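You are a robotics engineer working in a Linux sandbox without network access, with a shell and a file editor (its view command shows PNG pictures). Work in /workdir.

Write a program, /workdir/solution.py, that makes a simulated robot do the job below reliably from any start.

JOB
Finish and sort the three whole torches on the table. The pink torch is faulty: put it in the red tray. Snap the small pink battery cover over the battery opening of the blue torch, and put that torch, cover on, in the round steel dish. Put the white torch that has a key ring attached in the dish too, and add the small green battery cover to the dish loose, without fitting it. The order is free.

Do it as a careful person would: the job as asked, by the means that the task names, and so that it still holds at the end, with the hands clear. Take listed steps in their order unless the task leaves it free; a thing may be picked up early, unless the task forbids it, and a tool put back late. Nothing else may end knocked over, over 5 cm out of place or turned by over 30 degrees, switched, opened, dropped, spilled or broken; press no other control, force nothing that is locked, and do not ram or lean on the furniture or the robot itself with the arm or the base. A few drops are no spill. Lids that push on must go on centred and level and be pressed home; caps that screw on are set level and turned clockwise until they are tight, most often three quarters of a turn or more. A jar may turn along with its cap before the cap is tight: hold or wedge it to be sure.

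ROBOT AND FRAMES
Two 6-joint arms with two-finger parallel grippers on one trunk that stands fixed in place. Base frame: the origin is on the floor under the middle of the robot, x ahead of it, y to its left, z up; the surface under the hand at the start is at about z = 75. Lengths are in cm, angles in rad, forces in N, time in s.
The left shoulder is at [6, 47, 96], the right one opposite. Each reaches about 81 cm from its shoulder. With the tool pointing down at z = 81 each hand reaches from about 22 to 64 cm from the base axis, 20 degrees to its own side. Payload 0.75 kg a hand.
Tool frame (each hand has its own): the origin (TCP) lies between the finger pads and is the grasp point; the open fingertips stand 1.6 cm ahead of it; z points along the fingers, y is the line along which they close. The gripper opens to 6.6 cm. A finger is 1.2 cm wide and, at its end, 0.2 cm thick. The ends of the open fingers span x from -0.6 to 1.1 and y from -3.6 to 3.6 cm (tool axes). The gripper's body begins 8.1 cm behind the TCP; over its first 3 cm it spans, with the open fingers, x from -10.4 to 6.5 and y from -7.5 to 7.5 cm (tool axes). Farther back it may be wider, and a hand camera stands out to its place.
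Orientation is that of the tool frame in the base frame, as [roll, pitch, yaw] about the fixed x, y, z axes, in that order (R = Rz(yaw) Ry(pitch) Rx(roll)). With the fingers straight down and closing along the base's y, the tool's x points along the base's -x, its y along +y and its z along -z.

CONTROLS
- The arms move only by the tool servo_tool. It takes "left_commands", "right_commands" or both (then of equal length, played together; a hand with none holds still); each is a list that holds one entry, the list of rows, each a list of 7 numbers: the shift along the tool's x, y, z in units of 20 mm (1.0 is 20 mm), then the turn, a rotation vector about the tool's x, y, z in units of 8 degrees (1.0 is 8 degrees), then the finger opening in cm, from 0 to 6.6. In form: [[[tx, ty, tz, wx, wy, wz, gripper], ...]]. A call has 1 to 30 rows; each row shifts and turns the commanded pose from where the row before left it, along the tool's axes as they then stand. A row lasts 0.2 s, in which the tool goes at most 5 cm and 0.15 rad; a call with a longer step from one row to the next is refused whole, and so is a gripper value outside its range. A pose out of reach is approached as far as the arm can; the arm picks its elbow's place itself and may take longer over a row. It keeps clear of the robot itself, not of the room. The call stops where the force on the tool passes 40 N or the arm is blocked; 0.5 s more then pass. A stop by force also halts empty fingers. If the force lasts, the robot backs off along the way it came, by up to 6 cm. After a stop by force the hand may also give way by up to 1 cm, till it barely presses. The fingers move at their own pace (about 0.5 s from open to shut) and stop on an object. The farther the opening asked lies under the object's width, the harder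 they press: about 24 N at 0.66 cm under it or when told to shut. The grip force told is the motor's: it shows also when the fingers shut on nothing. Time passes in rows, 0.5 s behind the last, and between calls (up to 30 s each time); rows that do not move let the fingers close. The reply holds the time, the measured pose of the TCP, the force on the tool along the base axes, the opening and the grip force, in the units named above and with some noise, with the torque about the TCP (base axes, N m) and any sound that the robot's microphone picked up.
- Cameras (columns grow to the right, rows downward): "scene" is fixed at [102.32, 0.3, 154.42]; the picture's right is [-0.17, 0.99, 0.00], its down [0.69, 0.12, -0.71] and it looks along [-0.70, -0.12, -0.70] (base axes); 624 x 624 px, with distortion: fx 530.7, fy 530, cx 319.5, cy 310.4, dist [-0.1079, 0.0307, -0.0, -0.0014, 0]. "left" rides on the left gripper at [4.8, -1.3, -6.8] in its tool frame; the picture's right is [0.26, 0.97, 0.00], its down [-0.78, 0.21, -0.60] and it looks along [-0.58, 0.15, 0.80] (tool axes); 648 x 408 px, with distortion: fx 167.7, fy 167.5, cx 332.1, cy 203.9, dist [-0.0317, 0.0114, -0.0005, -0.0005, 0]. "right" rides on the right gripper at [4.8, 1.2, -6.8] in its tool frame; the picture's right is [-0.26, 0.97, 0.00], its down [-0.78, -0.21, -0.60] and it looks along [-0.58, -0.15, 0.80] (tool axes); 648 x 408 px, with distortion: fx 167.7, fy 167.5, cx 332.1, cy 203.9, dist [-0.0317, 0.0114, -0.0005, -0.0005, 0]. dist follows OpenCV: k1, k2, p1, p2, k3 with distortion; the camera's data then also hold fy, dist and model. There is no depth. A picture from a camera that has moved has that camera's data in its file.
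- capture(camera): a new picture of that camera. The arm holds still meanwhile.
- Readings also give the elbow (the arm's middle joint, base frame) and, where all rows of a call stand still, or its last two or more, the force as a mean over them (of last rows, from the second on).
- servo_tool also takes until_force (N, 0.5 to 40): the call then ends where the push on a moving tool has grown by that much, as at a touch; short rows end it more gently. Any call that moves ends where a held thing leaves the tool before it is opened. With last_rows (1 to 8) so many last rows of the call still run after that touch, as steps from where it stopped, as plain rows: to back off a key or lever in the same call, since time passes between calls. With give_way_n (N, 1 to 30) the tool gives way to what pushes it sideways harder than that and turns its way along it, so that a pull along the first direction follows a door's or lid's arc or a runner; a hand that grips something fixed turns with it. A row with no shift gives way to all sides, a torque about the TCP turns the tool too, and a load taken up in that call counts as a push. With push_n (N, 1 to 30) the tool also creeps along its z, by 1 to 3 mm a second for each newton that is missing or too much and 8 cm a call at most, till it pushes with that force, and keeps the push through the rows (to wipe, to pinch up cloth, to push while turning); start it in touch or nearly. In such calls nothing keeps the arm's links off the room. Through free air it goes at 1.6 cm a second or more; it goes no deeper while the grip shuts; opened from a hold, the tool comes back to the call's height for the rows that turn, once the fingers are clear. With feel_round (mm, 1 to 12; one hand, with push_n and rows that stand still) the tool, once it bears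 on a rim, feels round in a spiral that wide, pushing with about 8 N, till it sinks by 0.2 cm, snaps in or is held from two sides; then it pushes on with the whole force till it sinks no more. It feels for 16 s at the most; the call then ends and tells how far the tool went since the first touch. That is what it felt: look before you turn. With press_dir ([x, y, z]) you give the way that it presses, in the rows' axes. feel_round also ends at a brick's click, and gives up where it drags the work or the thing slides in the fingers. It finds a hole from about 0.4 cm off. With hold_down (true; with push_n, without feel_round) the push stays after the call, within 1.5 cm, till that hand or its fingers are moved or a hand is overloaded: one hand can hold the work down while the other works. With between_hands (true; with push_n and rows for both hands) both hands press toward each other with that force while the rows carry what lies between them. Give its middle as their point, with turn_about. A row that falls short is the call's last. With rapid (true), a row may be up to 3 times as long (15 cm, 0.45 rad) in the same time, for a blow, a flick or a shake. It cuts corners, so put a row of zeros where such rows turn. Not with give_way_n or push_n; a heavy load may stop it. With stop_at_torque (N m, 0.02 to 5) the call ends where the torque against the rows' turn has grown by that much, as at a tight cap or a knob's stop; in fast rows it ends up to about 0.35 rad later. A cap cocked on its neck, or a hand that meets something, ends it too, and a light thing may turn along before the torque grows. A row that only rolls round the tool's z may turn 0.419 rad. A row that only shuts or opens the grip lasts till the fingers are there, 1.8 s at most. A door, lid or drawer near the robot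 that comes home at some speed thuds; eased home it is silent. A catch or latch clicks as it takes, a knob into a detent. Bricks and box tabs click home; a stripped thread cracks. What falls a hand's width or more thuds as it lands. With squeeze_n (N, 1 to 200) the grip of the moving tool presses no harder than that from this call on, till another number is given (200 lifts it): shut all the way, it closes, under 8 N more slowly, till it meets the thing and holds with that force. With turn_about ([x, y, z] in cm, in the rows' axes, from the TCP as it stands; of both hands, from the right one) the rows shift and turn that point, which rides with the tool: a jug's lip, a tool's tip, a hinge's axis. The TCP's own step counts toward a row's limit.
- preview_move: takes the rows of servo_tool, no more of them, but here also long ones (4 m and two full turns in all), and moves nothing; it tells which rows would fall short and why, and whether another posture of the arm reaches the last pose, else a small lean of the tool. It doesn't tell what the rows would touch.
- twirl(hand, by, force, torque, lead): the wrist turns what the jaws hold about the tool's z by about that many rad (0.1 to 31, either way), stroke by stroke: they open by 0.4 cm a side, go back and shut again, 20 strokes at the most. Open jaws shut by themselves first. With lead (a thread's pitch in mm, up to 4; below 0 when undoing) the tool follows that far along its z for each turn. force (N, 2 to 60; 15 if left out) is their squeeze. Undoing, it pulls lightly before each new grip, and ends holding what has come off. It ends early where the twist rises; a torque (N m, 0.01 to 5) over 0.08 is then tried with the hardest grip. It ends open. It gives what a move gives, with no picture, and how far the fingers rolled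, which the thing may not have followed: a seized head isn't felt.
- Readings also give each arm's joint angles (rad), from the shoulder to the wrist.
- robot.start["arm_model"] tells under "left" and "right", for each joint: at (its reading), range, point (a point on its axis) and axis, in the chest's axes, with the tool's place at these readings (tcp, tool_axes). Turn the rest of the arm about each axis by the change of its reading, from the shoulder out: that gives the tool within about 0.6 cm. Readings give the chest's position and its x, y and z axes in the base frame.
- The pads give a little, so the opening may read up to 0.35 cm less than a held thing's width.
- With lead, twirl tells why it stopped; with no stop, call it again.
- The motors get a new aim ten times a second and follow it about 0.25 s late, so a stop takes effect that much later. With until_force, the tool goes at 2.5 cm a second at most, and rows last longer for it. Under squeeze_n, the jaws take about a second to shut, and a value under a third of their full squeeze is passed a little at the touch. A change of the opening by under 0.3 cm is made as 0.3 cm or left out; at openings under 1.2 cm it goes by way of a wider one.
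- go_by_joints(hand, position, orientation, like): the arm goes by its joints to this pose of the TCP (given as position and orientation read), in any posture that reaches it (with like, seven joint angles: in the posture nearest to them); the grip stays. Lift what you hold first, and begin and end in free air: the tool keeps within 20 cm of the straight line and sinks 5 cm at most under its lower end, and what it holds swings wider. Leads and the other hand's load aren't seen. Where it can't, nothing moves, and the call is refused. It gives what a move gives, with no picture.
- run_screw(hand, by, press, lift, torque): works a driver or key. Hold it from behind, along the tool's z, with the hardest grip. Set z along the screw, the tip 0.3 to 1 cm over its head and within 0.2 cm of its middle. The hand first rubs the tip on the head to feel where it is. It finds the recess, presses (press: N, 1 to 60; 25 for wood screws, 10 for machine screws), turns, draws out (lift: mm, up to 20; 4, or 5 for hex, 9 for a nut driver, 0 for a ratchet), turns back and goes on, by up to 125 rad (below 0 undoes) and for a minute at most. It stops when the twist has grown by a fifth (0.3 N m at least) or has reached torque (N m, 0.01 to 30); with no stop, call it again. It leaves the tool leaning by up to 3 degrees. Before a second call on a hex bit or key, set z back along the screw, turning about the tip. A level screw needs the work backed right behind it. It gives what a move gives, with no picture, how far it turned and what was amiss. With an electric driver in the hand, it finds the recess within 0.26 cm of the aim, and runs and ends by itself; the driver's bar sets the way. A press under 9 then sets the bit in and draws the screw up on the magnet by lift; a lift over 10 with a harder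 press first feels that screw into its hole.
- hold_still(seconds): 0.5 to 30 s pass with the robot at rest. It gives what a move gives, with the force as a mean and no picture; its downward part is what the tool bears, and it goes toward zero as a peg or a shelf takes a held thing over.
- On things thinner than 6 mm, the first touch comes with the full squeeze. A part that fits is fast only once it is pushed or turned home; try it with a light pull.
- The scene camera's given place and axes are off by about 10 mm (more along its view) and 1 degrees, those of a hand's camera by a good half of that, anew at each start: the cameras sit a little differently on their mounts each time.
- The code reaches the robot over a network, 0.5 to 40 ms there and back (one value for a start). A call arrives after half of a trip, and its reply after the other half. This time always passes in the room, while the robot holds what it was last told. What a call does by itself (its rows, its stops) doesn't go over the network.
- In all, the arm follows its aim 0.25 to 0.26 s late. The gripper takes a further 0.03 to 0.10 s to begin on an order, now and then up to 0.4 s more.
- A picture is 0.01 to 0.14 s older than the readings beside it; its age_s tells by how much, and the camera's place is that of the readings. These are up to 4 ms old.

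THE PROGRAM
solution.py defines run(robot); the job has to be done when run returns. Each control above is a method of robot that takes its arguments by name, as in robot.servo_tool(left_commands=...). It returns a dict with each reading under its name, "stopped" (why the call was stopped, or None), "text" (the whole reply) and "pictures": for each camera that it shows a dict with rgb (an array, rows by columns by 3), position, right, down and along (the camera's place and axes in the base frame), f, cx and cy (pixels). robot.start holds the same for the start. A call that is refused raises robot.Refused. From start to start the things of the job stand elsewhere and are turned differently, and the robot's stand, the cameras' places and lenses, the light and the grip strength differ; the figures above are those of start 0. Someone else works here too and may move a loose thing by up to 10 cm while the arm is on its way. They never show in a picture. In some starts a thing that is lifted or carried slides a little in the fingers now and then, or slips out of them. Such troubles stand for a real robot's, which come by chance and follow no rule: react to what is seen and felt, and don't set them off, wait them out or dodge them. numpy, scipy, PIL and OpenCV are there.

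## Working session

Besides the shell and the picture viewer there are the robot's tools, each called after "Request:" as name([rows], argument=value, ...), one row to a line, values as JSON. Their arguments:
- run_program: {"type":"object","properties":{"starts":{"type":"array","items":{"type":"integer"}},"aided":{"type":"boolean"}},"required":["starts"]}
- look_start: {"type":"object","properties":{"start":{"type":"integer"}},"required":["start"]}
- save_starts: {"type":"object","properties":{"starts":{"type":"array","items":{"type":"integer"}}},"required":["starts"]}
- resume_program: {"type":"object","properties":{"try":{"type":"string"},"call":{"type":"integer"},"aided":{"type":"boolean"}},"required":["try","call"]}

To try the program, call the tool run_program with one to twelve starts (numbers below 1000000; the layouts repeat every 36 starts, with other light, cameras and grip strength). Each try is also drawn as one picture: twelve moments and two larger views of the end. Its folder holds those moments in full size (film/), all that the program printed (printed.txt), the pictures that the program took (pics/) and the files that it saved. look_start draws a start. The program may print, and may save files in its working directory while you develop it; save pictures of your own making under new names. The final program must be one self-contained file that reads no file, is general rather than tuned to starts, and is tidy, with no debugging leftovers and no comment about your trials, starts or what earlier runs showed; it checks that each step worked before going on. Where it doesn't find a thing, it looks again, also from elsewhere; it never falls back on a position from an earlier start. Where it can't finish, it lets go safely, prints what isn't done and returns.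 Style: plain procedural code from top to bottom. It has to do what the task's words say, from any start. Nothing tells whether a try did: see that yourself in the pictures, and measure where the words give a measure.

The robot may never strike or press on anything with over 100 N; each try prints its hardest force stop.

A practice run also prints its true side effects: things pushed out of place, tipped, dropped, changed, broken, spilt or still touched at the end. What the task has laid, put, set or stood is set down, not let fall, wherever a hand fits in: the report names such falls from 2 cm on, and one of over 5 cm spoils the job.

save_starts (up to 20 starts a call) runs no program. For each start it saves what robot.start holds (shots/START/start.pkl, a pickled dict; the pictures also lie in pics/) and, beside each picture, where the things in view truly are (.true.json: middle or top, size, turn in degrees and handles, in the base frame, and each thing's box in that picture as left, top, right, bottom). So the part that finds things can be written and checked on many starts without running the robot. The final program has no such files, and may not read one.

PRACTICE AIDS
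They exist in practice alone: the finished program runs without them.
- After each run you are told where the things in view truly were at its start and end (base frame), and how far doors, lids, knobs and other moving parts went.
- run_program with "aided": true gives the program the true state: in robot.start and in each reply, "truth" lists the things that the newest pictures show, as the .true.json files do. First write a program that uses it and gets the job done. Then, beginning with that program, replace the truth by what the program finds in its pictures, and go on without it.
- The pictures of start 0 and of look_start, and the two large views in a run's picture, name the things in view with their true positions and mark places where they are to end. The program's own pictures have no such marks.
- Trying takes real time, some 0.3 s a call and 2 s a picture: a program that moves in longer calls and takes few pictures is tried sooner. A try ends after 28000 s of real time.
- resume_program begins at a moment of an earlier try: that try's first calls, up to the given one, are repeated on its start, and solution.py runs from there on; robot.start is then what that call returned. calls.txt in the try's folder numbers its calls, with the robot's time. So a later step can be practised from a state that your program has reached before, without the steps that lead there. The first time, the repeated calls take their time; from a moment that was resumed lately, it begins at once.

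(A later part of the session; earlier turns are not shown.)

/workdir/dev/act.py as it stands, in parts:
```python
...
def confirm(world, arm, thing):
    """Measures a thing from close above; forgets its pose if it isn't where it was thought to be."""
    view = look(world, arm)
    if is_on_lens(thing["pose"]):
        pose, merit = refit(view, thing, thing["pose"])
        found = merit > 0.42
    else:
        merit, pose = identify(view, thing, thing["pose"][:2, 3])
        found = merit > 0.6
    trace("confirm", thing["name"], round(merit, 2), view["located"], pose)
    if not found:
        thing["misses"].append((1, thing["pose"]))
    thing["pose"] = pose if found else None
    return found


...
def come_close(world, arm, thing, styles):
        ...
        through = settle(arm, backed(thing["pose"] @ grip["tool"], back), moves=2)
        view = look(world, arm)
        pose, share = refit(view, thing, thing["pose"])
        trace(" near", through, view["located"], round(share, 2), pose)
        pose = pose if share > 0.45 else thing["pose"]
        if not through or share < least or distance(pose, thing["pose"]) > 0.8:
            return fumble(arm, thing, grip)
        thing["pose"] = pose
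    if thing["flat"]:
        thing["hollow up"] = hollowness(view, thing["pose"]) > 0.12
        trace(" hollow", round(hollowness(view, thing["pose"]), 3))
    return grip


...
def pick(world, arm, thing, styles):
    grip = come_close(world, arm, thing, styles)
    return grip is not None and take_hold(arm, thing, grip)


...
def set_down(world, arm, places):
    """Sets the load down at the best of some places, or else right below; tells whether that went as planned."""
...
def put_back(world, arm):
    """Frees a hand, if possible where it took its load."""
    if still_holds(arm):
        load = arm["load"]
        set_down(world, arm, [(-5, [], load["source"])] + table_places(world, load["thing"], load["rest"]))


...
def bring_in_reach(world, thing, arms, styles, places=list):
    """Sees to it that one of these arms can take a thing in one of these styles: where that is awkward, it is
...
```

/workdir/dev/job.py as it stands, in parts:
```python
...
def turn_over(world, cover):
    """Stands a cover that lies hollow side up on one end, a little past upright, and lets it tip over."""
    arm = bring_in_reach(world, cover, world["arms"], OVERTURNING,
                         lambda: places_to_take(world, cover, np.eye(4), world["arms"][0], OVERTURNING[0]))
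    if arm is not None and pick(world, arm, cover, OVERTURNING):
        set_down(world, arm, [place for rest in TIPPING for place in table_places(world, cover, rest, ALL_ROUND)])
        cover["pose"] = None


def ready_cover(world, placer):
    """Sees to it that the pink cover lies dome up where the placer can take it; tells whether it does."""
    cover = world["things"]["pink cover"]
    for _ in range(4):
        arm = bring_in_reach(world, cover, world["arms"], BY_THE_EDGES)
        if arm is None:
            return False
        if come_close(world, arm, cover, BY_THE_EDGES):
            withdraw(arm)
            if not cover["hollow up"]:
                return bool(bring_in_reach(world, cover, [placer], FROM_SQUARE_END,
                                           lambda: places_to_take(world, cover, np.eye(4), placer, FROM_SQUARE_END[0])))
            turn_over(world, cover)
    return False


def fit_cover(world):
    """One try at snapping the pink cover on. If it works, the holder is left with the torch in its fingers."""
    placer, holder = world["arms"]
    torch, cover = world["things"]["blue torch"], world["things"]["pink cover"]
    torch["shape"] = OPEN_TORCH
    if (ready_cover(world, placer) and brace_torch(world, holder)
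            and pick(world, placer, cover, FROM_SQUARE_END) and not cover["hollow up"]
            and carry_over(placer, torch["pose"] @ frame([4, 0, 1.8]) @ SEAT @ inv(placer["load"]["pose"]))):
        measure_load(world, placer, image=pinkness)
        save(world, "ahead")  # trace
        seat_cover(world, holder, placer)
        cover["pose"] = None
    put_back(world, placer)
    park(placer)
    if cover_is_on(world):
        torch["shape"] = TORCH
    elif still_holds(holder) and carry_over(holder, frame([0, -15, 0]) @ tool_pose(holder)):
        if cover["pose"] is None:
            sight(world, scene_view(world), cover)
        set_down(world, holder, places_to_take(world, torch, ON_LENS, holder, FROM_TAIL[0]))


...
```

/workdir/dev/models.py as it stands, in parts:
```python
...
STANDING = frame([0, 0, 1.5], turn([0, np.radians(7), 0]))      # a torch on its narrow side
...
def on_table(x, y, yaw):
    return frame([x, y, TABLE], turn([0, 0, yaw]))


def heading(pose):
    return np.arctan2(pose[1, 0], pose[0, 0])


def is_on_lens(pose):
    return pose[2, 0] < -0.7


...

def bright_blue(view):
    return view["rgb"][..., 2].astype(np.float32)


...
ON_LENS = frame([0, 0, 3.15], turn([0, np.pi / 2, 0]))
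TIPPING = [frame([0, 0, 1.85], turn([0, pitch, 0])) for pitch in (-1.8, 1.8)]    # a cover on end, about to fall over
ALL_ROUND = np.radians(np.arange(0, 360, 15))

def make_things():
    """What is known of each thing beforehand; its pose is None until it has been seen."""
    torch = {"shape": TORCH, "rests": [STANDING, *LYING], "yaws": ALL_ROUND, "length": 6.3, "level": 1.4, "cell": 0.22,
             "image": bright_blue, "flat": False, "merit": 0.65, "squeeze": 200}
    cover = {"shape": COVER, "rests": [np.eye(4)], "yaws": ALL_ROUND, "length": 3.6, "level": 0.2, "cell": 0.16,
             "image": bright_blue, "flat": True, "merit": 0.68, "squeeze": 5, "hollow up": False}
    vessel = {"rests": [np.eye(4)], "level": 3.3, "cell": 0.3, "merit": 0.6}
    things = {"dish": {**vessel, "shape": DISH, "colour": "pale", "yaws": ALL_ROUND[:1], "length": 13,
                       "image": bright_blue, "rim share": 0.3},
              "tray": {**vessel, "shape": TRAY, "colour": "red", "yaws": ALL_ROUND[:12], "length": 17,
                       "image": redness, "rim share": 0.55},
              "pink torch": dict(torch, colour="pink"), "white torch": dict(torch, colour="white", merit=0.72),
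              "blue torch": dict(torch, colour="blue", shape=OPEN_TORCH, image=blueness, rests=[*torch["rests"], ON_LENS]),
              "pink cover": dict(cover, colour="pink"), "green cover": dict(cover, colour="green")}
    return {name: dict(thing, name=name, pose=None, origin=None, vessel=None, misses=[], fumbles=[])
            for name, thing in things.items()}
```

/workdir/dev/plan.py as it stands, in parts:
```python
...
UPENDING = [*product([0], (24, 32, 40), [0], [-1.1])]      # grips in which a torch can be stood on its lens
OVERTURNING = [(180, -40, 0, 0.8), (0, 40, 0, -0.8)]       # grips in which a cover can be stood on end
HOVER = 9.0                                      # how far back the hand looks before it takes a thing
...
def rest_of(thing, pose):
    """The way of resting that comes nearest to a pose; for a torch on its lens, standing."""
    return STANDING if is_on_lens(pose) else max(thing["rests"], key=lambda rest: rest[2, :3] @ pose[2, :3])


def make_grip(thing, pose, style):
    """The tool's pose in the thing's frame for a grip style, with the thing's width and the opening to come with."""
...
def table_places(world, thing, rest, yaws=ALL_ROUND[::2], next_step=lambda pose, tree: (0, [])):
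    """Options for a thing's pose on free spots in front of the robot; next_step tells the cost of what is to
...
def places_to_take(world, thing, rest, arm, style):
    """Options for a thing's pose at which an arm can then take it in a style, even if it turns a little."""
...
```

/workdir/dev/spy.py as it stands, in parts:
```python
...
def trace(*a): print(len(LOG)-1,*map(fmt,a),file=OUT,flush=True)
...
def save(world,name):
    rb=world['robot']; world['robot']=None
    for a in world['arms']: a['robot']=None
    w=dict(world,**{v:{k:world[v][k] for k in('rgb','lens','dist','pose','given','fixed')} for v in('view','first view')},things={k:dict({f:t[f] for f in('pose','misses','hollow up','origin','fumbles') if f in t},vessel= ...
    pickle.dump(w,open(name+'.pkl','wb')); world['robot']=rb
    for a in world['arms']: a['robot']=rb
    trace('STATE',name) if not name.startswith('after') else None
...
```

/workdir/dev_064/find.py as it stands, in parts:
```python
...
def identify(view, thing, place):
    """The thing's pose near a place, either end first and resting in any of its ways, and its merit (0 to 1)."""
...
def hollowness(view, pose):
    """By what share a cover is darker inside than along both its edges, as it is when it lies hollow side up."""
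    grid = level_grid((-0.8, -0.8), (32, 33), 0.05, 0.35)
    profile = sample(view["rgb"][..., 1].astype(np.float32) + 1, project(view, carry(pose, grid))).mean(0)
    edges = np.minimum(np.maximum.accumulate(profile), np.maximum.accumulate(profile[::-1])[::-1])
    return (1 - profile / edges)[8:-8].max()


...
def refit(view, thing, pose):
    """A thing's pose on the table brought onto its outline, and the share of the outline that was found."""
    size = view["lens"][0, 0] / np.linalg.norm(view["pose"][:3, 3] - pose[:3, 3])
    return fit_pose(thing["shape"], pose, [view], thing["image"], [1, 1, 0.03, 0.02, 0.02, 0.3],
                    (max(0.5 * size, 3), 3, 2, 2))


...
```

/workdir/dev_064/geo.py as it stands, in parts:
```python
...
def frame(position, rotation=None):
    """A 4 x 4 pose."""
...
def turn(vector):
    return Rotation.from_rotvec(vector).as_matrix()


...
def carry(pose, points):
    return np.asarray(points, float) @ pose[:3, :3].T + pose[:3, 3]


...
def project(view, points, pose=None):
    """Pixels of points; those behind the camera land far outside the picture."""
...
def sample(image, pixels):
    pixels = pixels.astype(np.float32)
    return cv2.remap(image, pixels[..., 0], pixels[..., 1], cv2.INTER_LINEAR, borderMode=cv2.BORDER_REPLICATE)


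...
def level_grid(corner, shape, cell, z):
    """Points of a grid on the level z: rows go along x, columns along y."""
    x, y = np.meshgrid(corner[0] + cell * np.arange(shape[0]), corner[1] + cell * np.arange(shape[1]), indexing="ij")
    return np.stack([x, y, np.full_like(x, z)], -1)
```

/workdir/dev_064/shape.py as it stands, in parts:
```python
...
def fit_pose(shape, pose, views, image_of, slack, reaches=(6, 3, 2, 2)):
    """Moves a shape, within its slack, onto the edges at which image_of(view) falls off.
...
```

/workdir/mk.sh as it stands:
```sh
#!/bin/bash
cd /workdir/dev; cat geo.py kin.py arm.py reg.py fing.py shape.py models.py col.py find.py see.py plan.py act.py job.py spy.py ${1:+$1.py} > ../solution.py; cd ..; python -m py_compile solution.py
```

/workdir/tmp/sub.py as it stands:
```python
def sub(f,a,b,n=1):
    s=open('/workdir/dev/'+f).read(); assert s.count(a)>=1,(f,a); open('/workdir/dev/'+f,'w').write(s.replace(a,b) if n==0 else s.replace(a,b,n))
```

View /workdir/tmp/m.png

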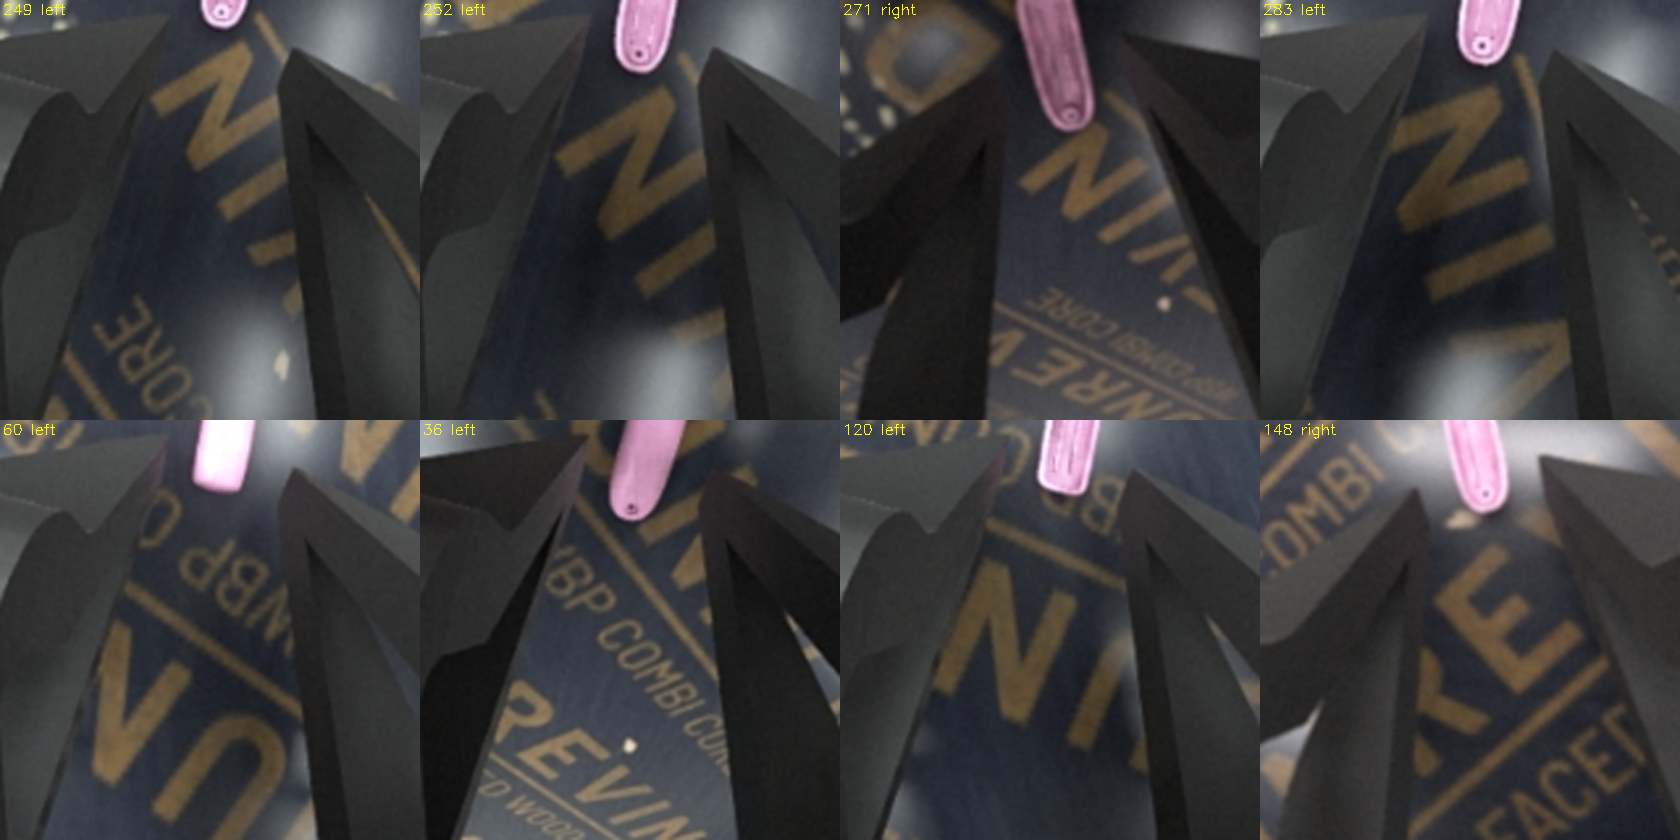

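```bash
cd /workdir; grep -h -E "^[0-9]+ (pick| at| shut|lost| hollow)" runs/065_start16/trace.txt | awk '/pick/{p=$3" "$6$7$8$9} /hollow/{h=$3} / at /{$1=$1; a=$0} /shut/{print p,h,a,"shut",$3} /lost/{print "   ",$0}' | cut -c1-150;  grep -h -E "^[0-9]+ (pick| at| shut|lost| hollow)" runs/065_start18/trace.txt | awk '/pick/{p=$3" "$6$7$8$9} /hollow/{h=$3} / at /{$1=$1; a=$0} /shut/{print p,h,a,"shut",$3} /lost/{print "   ",$0}' | cut -c1-150
```

```text
left (0,0,0,-0.2) 0.008 39 at [-0.1 0.05 0.08 0.1 0. -0.2 ] [ 1.1 -2.7 6.9] shut 1.15
left (180,-40,0,0.8) 0.001 63 at [-0.12 0.06 0.08 0.2 0.1 0. ] [-2.5 2.6 3.1] shut 1.15
left (0,0,0,-0.2) 0.389 99 at [-0.03 0.11 0.1 0.2 0. 0.1 ] [-0.9 2.9 1.1] shut 1.18
left (0,40,0,-0.8) 0.238 122 at [-0.1 0.08 0.03 0.2 0.3 0.1 ] [-9.4 5.6 1.9] shut 1.1
    125 lost pink cover 0.38
right (0,40,0,-0.8) 0.191 151 at [-0. -0.06 0.09 -0. 0.2 -0.3 ] [-5.3 -9.5 6.6] shut 0.35
right (180,-12,0,-0.2) 0.136 177 at [-0.1 -0.16 0.07 -0.3 0.2 0.1 ] [-2.6 -3.1 1.7] shut 1.18
    179 lost pink cover 0.0
left (0,40,0,-0.8) 0.248 208 at [-0.04 0.18 0.07 0.2 0.4 0.1 ] [ 4.7 -5.1 1.5] shut 0.35
left (0,40,0,-0.8) 0.268 255 at [-0.04 0.17 0.07 0.4 0.1 -0. ] [ 3. -2.3 2. ] shut 1.05
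    257 lost pink cover 0.05
left (0,40,0,-0.8) 0.254 285 at [0.04 0.17 0.03 0.3 0.2 0.3 ] [-3.2 4.7 3.4] shut 1.05
    287 lost pink cover 0.0
left (0,40,0,-0.8) 0.228 316 at [-0.08 0.03 0.06 0.2 0.3 0.1 ] [0.3 1.3 1.4] shut 0.38
right (180,0,0,-0.2) 0.227 343 at [-0.02 -0.01 0.16 0.1 -0. 0.2 ] [-7.5 -5.8 1.3] shut 1.15
left (0,40,0,-0.8) 0.228 370 at [-0.05 0.13 0.03 0.3 0.3 0. ] [0.5 2.5 1.6] shut 1.05
    372 lost pink cover 0.0
right (0,40,0,-0.8) 0.0 39 at [-0.08 -0.2 0.09 -0.3 -0.1 0.3 ] [-2.7 -6.9 4.1] shut 1.05
right (180,0,0,-0.2) 0.428 74 at [-0.1 -0.05 0.21 -0.1 0.1 -0.1 ] [1.7 4. 0.5] shut 1.17
right (180,0,0,-0.2) 0.368 133 at [-0.11 -0.07 0.18 -0.3 0.1 -0. ] [1.4 1.1 0.9] shut 1.14
left (0,40,0,-0.8) 0.24 158 at [ 0.01 0.26 -0.03 0.5 0.3 0.3 ] [-0.7 0.8 5.3] shut 1.08
right (0,40,0,-1.1) 0.0 194 at [ 0.06 0.06 0.05 -0.1 -0.2 -0. ] [ 0.4 1.2 -0.6] shut 2.16
left (180,-24,0,-0.2) 0.015 217 at [-0.09 0.09 0.09 0.4 0.2 -0. ] [-4.2 6.9 3.6] shut 1.17
```

```bash
cd /workdir; cat tmp/sub.py; cat > tmp/ed.py <<'E'
from sub import sub
sub('models.py','''TIPPING = [frame([0, 0, 1.85], turn([0, pitch, 0])) for pitch in (-1.8, 1.8)]    # a cover on end, about to fall over
''','''DOME_UP, HOLLOW_UP = np.eye(4), frame([0, 0, 0.53], turn([np.pi, 0, 0]))
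TIPPING = [frame([0, 0, 2.35], turn([0, pitch, 0]) @ HOLLOW_UP[:3, :3]) for pitch in (-1.8, 1.8)]     # past upright
''')
sub('models.py','''def bright_blue(view):''','''def is_hollow_up(pose):
    return pose[2, 2] < 0


def bright_blue(view):''')
sub('models.py','''"rests": [np.eye(4)], "yaws": ALL_ROUND, "length": 3.6''','''"rests": [DOME_UP], "yaws": ALL_ROUND, "length": 3.6''')
sub('models.py',''', "squeeze": 5, "hollow up": False}''',''', "squeeze": 5}''')
sub('find.py','''    grid = level_grid((-0.8, -0.8), (32, 33), 0.05, 0.35)
    profile = sample(view["rgb"][..., 1].astype(np.float32) + 1, project(view, carry(pose, grid))).mean(0)
''','''    grid = carry(on_table(*pose[:2, 3], heading(pose)), level_grid((-0.8, -0.8), (32, 33), 0.05, 0.35))
    profile = sample(view["rgb"][..., 1].astype(np.float32) + 1, project(view, grid)).mean(0)
''')
sub('find.py','''    return fit_pose(thing["shape"], pose, [view], thing["image"], [1, 1, 0.03, 0.02, 0.02, 0.3],
''','''    tilt = 0.002 if thing.get("flat") else 0.02
    return fit_pose(thing["shape"], pose, [view], thing["image"], [1, 1, 1.5 * tilt, tilt, tilt, 0.3],
''')
sub('plan.py','''    return STANDING if is_on_lens(pose)''','''    if thing["flat"]:
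        return HOLLOW_UP if is_hollow_up(pose) else DOME_UP
    return STANDING if is_on_lens(pose)''')
sub('plan.py','''OVERTURNING = [(180, -40, 0, 0.8), (0, 40, 0, -0.8)] ''','''OVERTURNING = [(180, -40, 0, 0.2), (0, 40, 0, -0.2)] ''')
sub('act.py','''        merit, pose = identify(view, thing, thing["pose"][:2, 3])
''','''        rests = [rest_of(thing, thing["pose"])] if thing["flat"] else thing["rests"]
        merit, pose = identify(view, dict(thing, rests=rests), thing["pose"][:2, 3])
''')
sub('act.py','''        thing["hollow up"] = hollowness(view, thing["pose"]) > 0.12
        trace(" hollow", round(hollowness(view, thing["pose"]), 3))
    return grip
''','''        rest = HOLLOW_UP if hollowness(view, pose) > 0.12 else DOME_UP
        trace(" hollow", round(hollowness(view, pose), 3))
        if rest is not grip["rest"]:
            thing["pose"] = refit(view, thing, on_table(*pose[:2, 3], heading(pose)) @ rest)[0]
            grip = make_grip(thing, thing["pose"], grip["style"])
            trace(" other side", thing["pose"])
    return grip
''')
sub('job.py','''places_to_take(world, cover, np.eye(4), world["arms"][0], OVERTURNING[0])''','''places_to_take(world, cover, HOLLOW_UP, world["arms"][0], OVERTURNING[0])''')
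sub('job.py','''    if arm is not None and pick(world, arm, cover, OVERTURNING):
''','''    if arm is not None and pick(world, arm, cover, OVERTURNING):
        if not is_hollow_up(cover["pose"]):
            return put_back(world, arm)
''')
sub('job.py','''            if not cover["hollow up"]:''','''            if not is_hollow_up(cover["pose"]):''')
sub('job.py','''places_to_take(world, cover, np.eye(4), placer''','''places_to_take(world, cover, DOME_UP, placer''')
sub('job.py','''and not cover["hollow up"]''','''and not is_hollow_up(cover["pose"])''')
sub('spy.py',"'misses','hollow up',","'misses',")
E
cd tmp && python ed.py; cd ..; cat > dev/flip.py <<'E'
SKIP=('pink torch','green cover','white torch')
def flip_up(world,cover):
    for _ in range(3):
        arm = bring_in_reach(world, cover, world["arms"], OVERTURNING, lambda: places_to_take(world, cover, DOME_UP, world["arms"][0], OVERTURNING[0]))
        if arm is not None and pick(world, arm, cover, OVERTURNING):
            set_down(world, arm, [place for rest in TIPPING for place in table_places(world, cover, rest@frame([0,0,0],turn([np.pi,0,0])), ALL_ROUND)])
            cover["pose"] = None; trace('FLIPPED'); return
def fit_cover(world):
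    cover=world['things']['pink cover']
    for k in range(3):
        flip_up(world,cover)
        trace('READY',ready_cover(world,world['arms'][0]))
    raise Done
E
./mk.sh flip; grep -n "hollow up" dev/{act,job,plan,find,models}.py
```

```text
def sub(f,a,b,n=1):
    s=open('/workdir/dev/'+f).read(); assert s.count(a)>=1,(f,a); open('/workdir/dev/'+f,'w').write(s.replace(a,b) if n==0 else s.replace(a,b,n))
```

Request:
run_program(starts=[16,18])

```text
start 16: the program ran to its end; ended at 760 s after 336 calls; force stops 0; side effects: none; picture: runs/066_start16/film.png
truly, at the start (base frame, cm): torch middle [46.9, 17.9, 76.5], turned 156.0 degrees; red reject tray middle [28.9, 29.7, 76.7], turned -144.0 degrees; covered torch middle [29.1, -7.4, 76.5], turned -95.0 degrees; steel parts dish middle [49.9, -19.4, 76.7], turned 115.0 degrees; battery cover middle [28.5, -15.9, 75.2], turned 111.0 degrees; torch middle [64.9, -22.9, 76.2], turned -69.0 degrees; battery cover middle [35.0, 10.0, 75.2], turned 90.0 degrees; mating upper half middle [57.0, 13.8, 75.7], turned 41.0 degrees; lower shell middle [58.5, 9.9, 75.7], turned 71.0 degrees; light module middle [58.4, 3.9, 75.7], turned -131.0 degrees; mating upper half middle [63.0, 9.4, 75.7], turned -166.0 degrees; mating upper half middle [64.9, 13.5, 75.5], turned 161.0 degrees; light module middle [58.1, -1.9, 75.5], turned -96.0 degrees; light module middle [61.6, 2.3, 75.7], turned -106.0 degrees; mating upper half middle [64.1, 6.4, 75.9], turned 112.0 degrees; mating upper half middle [67.3, 7.9, 77.3], turned 121.0 degrees
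truly, at the end (base frame, cm): torch middle [46.9, 17.9, 76.5], turned 156.0 degrees; red reject tray middle [28.9, 29.7, 76.7], turned -144.0 degrees; covered torch middle [26.9, -8.4, 76.2], turned -91.0 degrees; steel parts dish middle [49.9, -19.4, 76.7], turned 115.0 degrees; battery cover middle [28.5, -15.9, 75.2], turned 111.0 degrees; torch middle [64.9, -22.9, 76.2], turned -69.0 degrees; battery cover middle [35.5, 3.6, 75.2], turned 90.0 degrees; light module middle [58.4, 3.9, 75.7], turned -131.0 degrees; light module middle [58.1, -1.9, 75.5], turned -96.0 degrees; lower shell middle [58.5, 9.9, 75.7], turned 71.0 degrees; mating upper half middle [57.0, 13.8, 75.7], turned 41.0 degrees; light module middle [61.6, 2.3, 75.7], turned -106.0 degrees; light module middle [62.3, -0.5, 75.7], turned 59.0 degrees; light module middle [62.0, -5.9, 75.5], turned -80.0 degrees; mating upper half middle [63.0, 9.4, 75.7], turned -166.0 degrees; mating upper half middle [64.1, 6.4, 75.9], turned 112.0 degrees
truly, parts that move: press lever turns from 0 (shut) to 100 (open) degrees: -0 at the start, -0 to -0 on the way, -0 at the end; press ram slides from 0 (shut) to 52 (open) mm: -0 at the start, -0 to -0 on the way, -0 at the end; screwdriver direction slider slides from 0 (shut) to 7 (open) mm: 0 at the start, 0 to 0 on the way, 0 at the end; tuck box lid turns from 0 (shut) to 150 (open) degrees: -0 at the start, -0 to -0 on the way, -0 at the end; module switch slides from 0 (shut) to 0 (open) mm: -0 at the start, -0 to -0 on the way, -0 at the end; torch button slides from 0 (shut) to 1 (open) mm: -0 at the start, -0 to -0 on the way, -0 at the end

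start 18: the program ran to its end; ended at 741 s after 324 calls; force stops 0; side effects: none; picture: runs/066_start18/film.png
truly, at the start (base frame, cm): torch middle [44.8, -0.1, 76.5], turned -176.0 degrees; red reject tray middle [33.2, 16.8, 76.7], turned -111.0 degrees; covered torch middle [24.0, -10.8, 76.5], turned 133.0 degrees; steel parts dish middle [46.3, -21.2, 76.7], turned -115.0 degrees; battery cover middle [28.4, -38.7, 75.2], turned 177.0 degrees; torch middle [59.9, -27.9, 76.2], turned -69.0 degrees; battery cover middle [30.0, 5.0, 75.2], turned 90.0 degrees; mating upper half middle [52.0, 8.8, 75.7], turned 41.0 degrees; lower shell middle [53.5, 4.9, 75.7], turned 71.0 degrees; light module middle [53.4, -1.1, 75.7], turned -131.0 degrees; light module middle [53.1, -7.0, 75.5], turned -96.0 degrees; mating upper half middle [58.0, 4.3, 75.7], turned -166.0 degrees; light module middle [56.6, -2.7, 75.7], turned -106.0 degrees; mating upper half middle [59.1, 1.3, 75.9], turned 112.0 degrees; mating upper half middle [59.9, 8.5, 75.5], turned 161.0 degrees; light module middle [57.3, -5.5, 75.7], turned 59.0 degrees
truly, at the end (base frame, cm): torch middle [44.8, -0.1, 76.5], turned -176.0 degrees; red reject tray middle [33.2, 16.8, 76.7], turned -111.0 degrees; covered torch middle [24.0, -10.8, 76.5], turned 133.0 degrees; steel parts dish middle [46.3, -21.2, 76.7], turned -115.0 degrees; battery cover middle [28.4, -38.7, 75.2], turned 177.0 degrees; torch middle [59.9, -27.9, 76.2], turned -69.0 degrees; battery cover middle [32.1, -3.2, 75.2], turned 35.0 degrees; light module middle [53.1, -7.0, 75.5], turned -96.0 degrees; light module middle [53.4, -1.1, 75.7], turned -131.0 degrees; press lever middle [48.9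, 46.2, 100.2], turned to -0.0 degrees (shut 0.0, open 100.0); lower shell middle [53.5, 4.9, 75.7], turned 71.0 degrees; mating upper half middle [52.0, 8.8, 75.7], turned 41.0 degrees; light module middle [56.6, -2.7, 75.7], turned -106.0 degrees; light module middle [57.3, -5.5, 75.7], turned 59.0 degrees; light module middle [57.0, -10.9, 75.5], turned -80.0 degrees; mating upper half middle [58.0, 4.3, 75.7], turned -166.0 degrees
truly, parts that move: press lever turns from 0 (shut) to 100 (open) degrees: -0 at the start, -0 to -0 on the way, -0 at the end; press ram slides from 0 (shut) to 52 (open) mm: -0 at the start, -0 to -0 on the way, -0 at the end; tuck box lid turns from 0 (shut) to 150 (open) degrees: -0 at the start, -0 to -0 on the way, -0 at the end; screwdriver run key slides from 0 (shut) to 2 (open) mm: -0 at the start, -0 to -0 on the way, -0 at the end; screwdriver direction slider slides from 0 (shut) to 7 (open) mm: 0 at the start, 0 to 0 on the way, 0 at the end; module switch slides from 0 (shut) to 0 (open) mm: -0 at the start, -0 to -0 on the way, -0 at the end
```

```bash
cd /workdir; for s in 16 18; do grep -h -E "^[0-9]+ (pick| shut|lost| hollow| other|FLIP|READY|set down|!!|Trace)" runs/066_start$s/trace.txt | awk '/pick/{p=$1" "$3" "$6$7$8$9; if(q)print q; q=p;next} /hollow/{q=q" h="$3;next} /other/{q=q" OTHER";next} /shut/{q=q" shut "$3;next} /set down/{q=q" set "$8;next} {print q; q=""; print "   ",$0}' | grep -v '^$' | cut -c1-150; echo; done
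```

```text
30 right (0,40,0,-0.2) h=0.0 shut 1.15 set 77.35]
    54 FLIPPED
60 left (180,12,0,-0.2) h=0.333 OTHER
72 right (0,40,0,-0.2) h=0.19 shut 1.15 set 77.35]
    81 !! stopped in row 6 (right hand): the held thing left the tool; the commanded pose is now the measured one
    81 lost pink cover 0.0
89 left (0,-12,0,-0.2) h=0.0
    96 READY True
101 right (0,40,0,-0.2) h=0.0 shut 1.15 set 77.35]
    119 !! stopped in row 5 (right hand): the held thing left the tool; the commanded pose is now the measured one
    119 lost pink cover 0.0
    121 FLIPPED
127 right (0,12,0,-0.2) h=0.199 OTHER
139 left (0,40,0,-0.2) h=0.274 shut 1.07 set 77.35]
    150 !! stopped in row 10 (left hand): the held thing left the tool; the commanded pose is now the measured one
    150 lost pink cover 0.0
158 left (180,12,0,-0.2) h=0.0
167 left (180,12,0,-0.2) h=0.007 shut 1.18 set 75.]
    187 READY True
191 right (180,-40,0,0.2) h=0.001 shut 1.12 set 77.35]
    203 !! stopped in row 22 (right hand): the held thing left the tool; the commanded pose is now the measured one
    203 lost pink cover 0.0
    205 FLIPPED
210 left (180,0,0,-0.2) h=0.367 OTHER
219 left (0,0,0,-0.2) h=0.334 shut 1.15 set 75.53]
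243 left (180,-40,0,0.2) h=0.21 shut 1.15 set 77.35]
270 left (180,-12,0,-0.2) h=0.318 OTHER
278 left (180,-12,0,-0.2) h=0.31 shut 1.15 set 75.53]
300 left (180,-40,0,0.2) h=0.246 shut 1.15 set 77.35]
329 left (0,0,0,-0.2) h=0.01
    336 READY True

30 right (0,40,0,-0.2) h=0.0 shut 1.17 set 77.35]
    54 FLIPPED
60 right (180,0,0,-0.2) h=0.432 OTHER
69 right (180,0,0,-0.2) h=0.39 shut 1.14 set -10.
97 left (180,-40,0,0.2) h=0.248 shut 0.39
115 right (180,0,0,-0.2) h=0.35 OTHER
127 left (180,-40,0,0.2) h=0.269 shut 1.2 set 77.35]
157 right (0,0,0,-0.2) h=0.0
    164 READY True
166 right (0,0,0,-0.2) h=0.0 shut 1.11 set -10.
    176 !! stopped in row 4 (right hand): the held thing left the tool; the commanded pose is now the measured one
    176 lost pink cover 0.0
184 right (0,0,0,-0.2) h=0.0 shut 1.2 set -10.
210 left (180,-40,0,0.2) h=0.005 shut 1.08 set 77.35]
    233 FLIPPED
239 right (180,0,0,-0.2) h=0.395 OTHER
250 left (180,-40,0,0.2) h=0.17 shut 1.11 set 77.35]
279 right (180,0,0,-0.2) h=0.0
    285 READY True
290 left (180,-40,0,0.2) h=0.0 shut 1.14 set 77.35]
    312 FLIPPED
318 right (180,0,0,-0.2) h=0.0
    324 READY True
```

```bash
cd /workdir; awk '$1>=164 && $1<=196' runs/066_start18/trace.txt | cut -c1-140; awk '$1>=243 && $1<=270' runs/066_start16/trace.txt | cut -c1-140
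```

```text
164 reach pink cover 2.8 0.5
164 READY True
164 reach pink cover 100.0 0.5
166 confirm pink cover 0.93 [200] <[32.99 -1.7  75.  ] [-0. -0. 21.]>
166 pick right pink cover (0, 0, 0, -0.2) 1.27
169  near True [192] 1.0 <[32.99 -1.7  75.  ] [-0. -0. 21.]>
172  near True [138] 1.0 <[32.99 -1.7  75.  ] [-0. -0. 21.]>
172  hollow 0.0
174  at [-0.03 -0.13  0.06 -0.1  -0.2   0.  ] [ -9.5 -17.4   1.1]
175  shut 1.11 1.27 [-0.07  0.   -0.06 -0.    0.1  -0.  ]
175 set down pink cover <[ 36. -10.  75.] [  0.   0. 105.]>
176 !! stopped in row 4 (right hand): the held thing left the tool; the commanded pose is now the measured one
176 lost pink cover 0.0
181   sight pink cover 0.92 <[32.92 -1.55 75.  ] [-0. -0. 20.]>
181   changed pink cover 4.9
181 reach pink cover 100.0 0.5
184 confirm pink cover 0.93 [197] <[32.95 -1.62 75.  ] [-0. -0. 20.]>
184 pick right pink cover (0, 0, 0, -0.2) 1.27
187  near True [194] 1.0 <[32.95 -1.62 75.  ] [-0. -0. 20.]>
189  near True [144] 1.0 <[32.95 -1.62 75.  ] [-0. -0. 20.]>
189  hollow 0.0
191  at [-0.04 -0.06  0.15 -0.2   0.2  -0.  ] [-5.4 -9.2  2.6]
192  shut 1.2 1.27 [-0.07  0.   -0.15 -0.   -0.2   0.  ]
192 set down pink cover <[ 36. -10.  75.] [  0.   0. 105.]>
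195  load [174] 0.94 [-0.16 -0.03  0.11  0.   -0.   -0.2 ]
243 confirm pink cover 0.96 [174] <[34.06  3.89 75.53] [-180.    0.   60.]>
243 pick left pink cover (180, -40, 0, 0.2) 1.27
246  near True [150] 1.0 <[34.06  3.89 75.53] [-180.    0.   60.]>
249  near True [150] 1.0 <[34.06  3.91 75.53] [-180.    0.   60.]>
249  hollow 0.21
252  at [-0.24  0.11  0.05  0.4   0.6  -0.1 ] [ 1.3 -0.6  2.9]
253  shut 1.15 1.27 [ 0.05  0.   -0.03 -0.   -0.1  -0.  ]
253 set down pink cover <[36.    0.   77.35] [ -0. -77.  75.]>
256  load [61, 55] 0.16 [-0.44 -0.01 -0.06  0.    0.    0.  ]
259  load [0, 0] 0.16 [-0.29  0.01 -0.06 -0.   -0.   -0.  ]
267   sight pink cover 0.91 <[37.01  2.15 75.  ] [ -0.   0. 165.]> 0.56 [47.64 15.5 ] 0.55 [ 64.72 -44.82]
267   changed pink cover 6.0
267 reach pink cover 0.5 0.5
270 confirm pink cover 0.94 [161] <[37.27  2.39 75.  ] [  0.  -0. 168.]>
270 pick left pink cover (180, -12, 0, -0.2) 1.27
```

```bash
cd /workdir; cat > tmp/ed.py <<'E'
from sub import sub
sub('models.py','frame([0, 0, 2.35], turn([0, pitch','frame([0, 0, 2.0], turn([0, pitch')
sub('plan.py','''OVERTURNING = [(180, -40, 0, 0.2), (0, 40, 0, -0.2)] ''','''OVERTURNING = [(180, -40, 0, 0.6), (0, 40, 0, -0.6)] ''')
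E
cd tmp && python ed.py; cd ..; ./mk.sh
```

```text
(no output)
```

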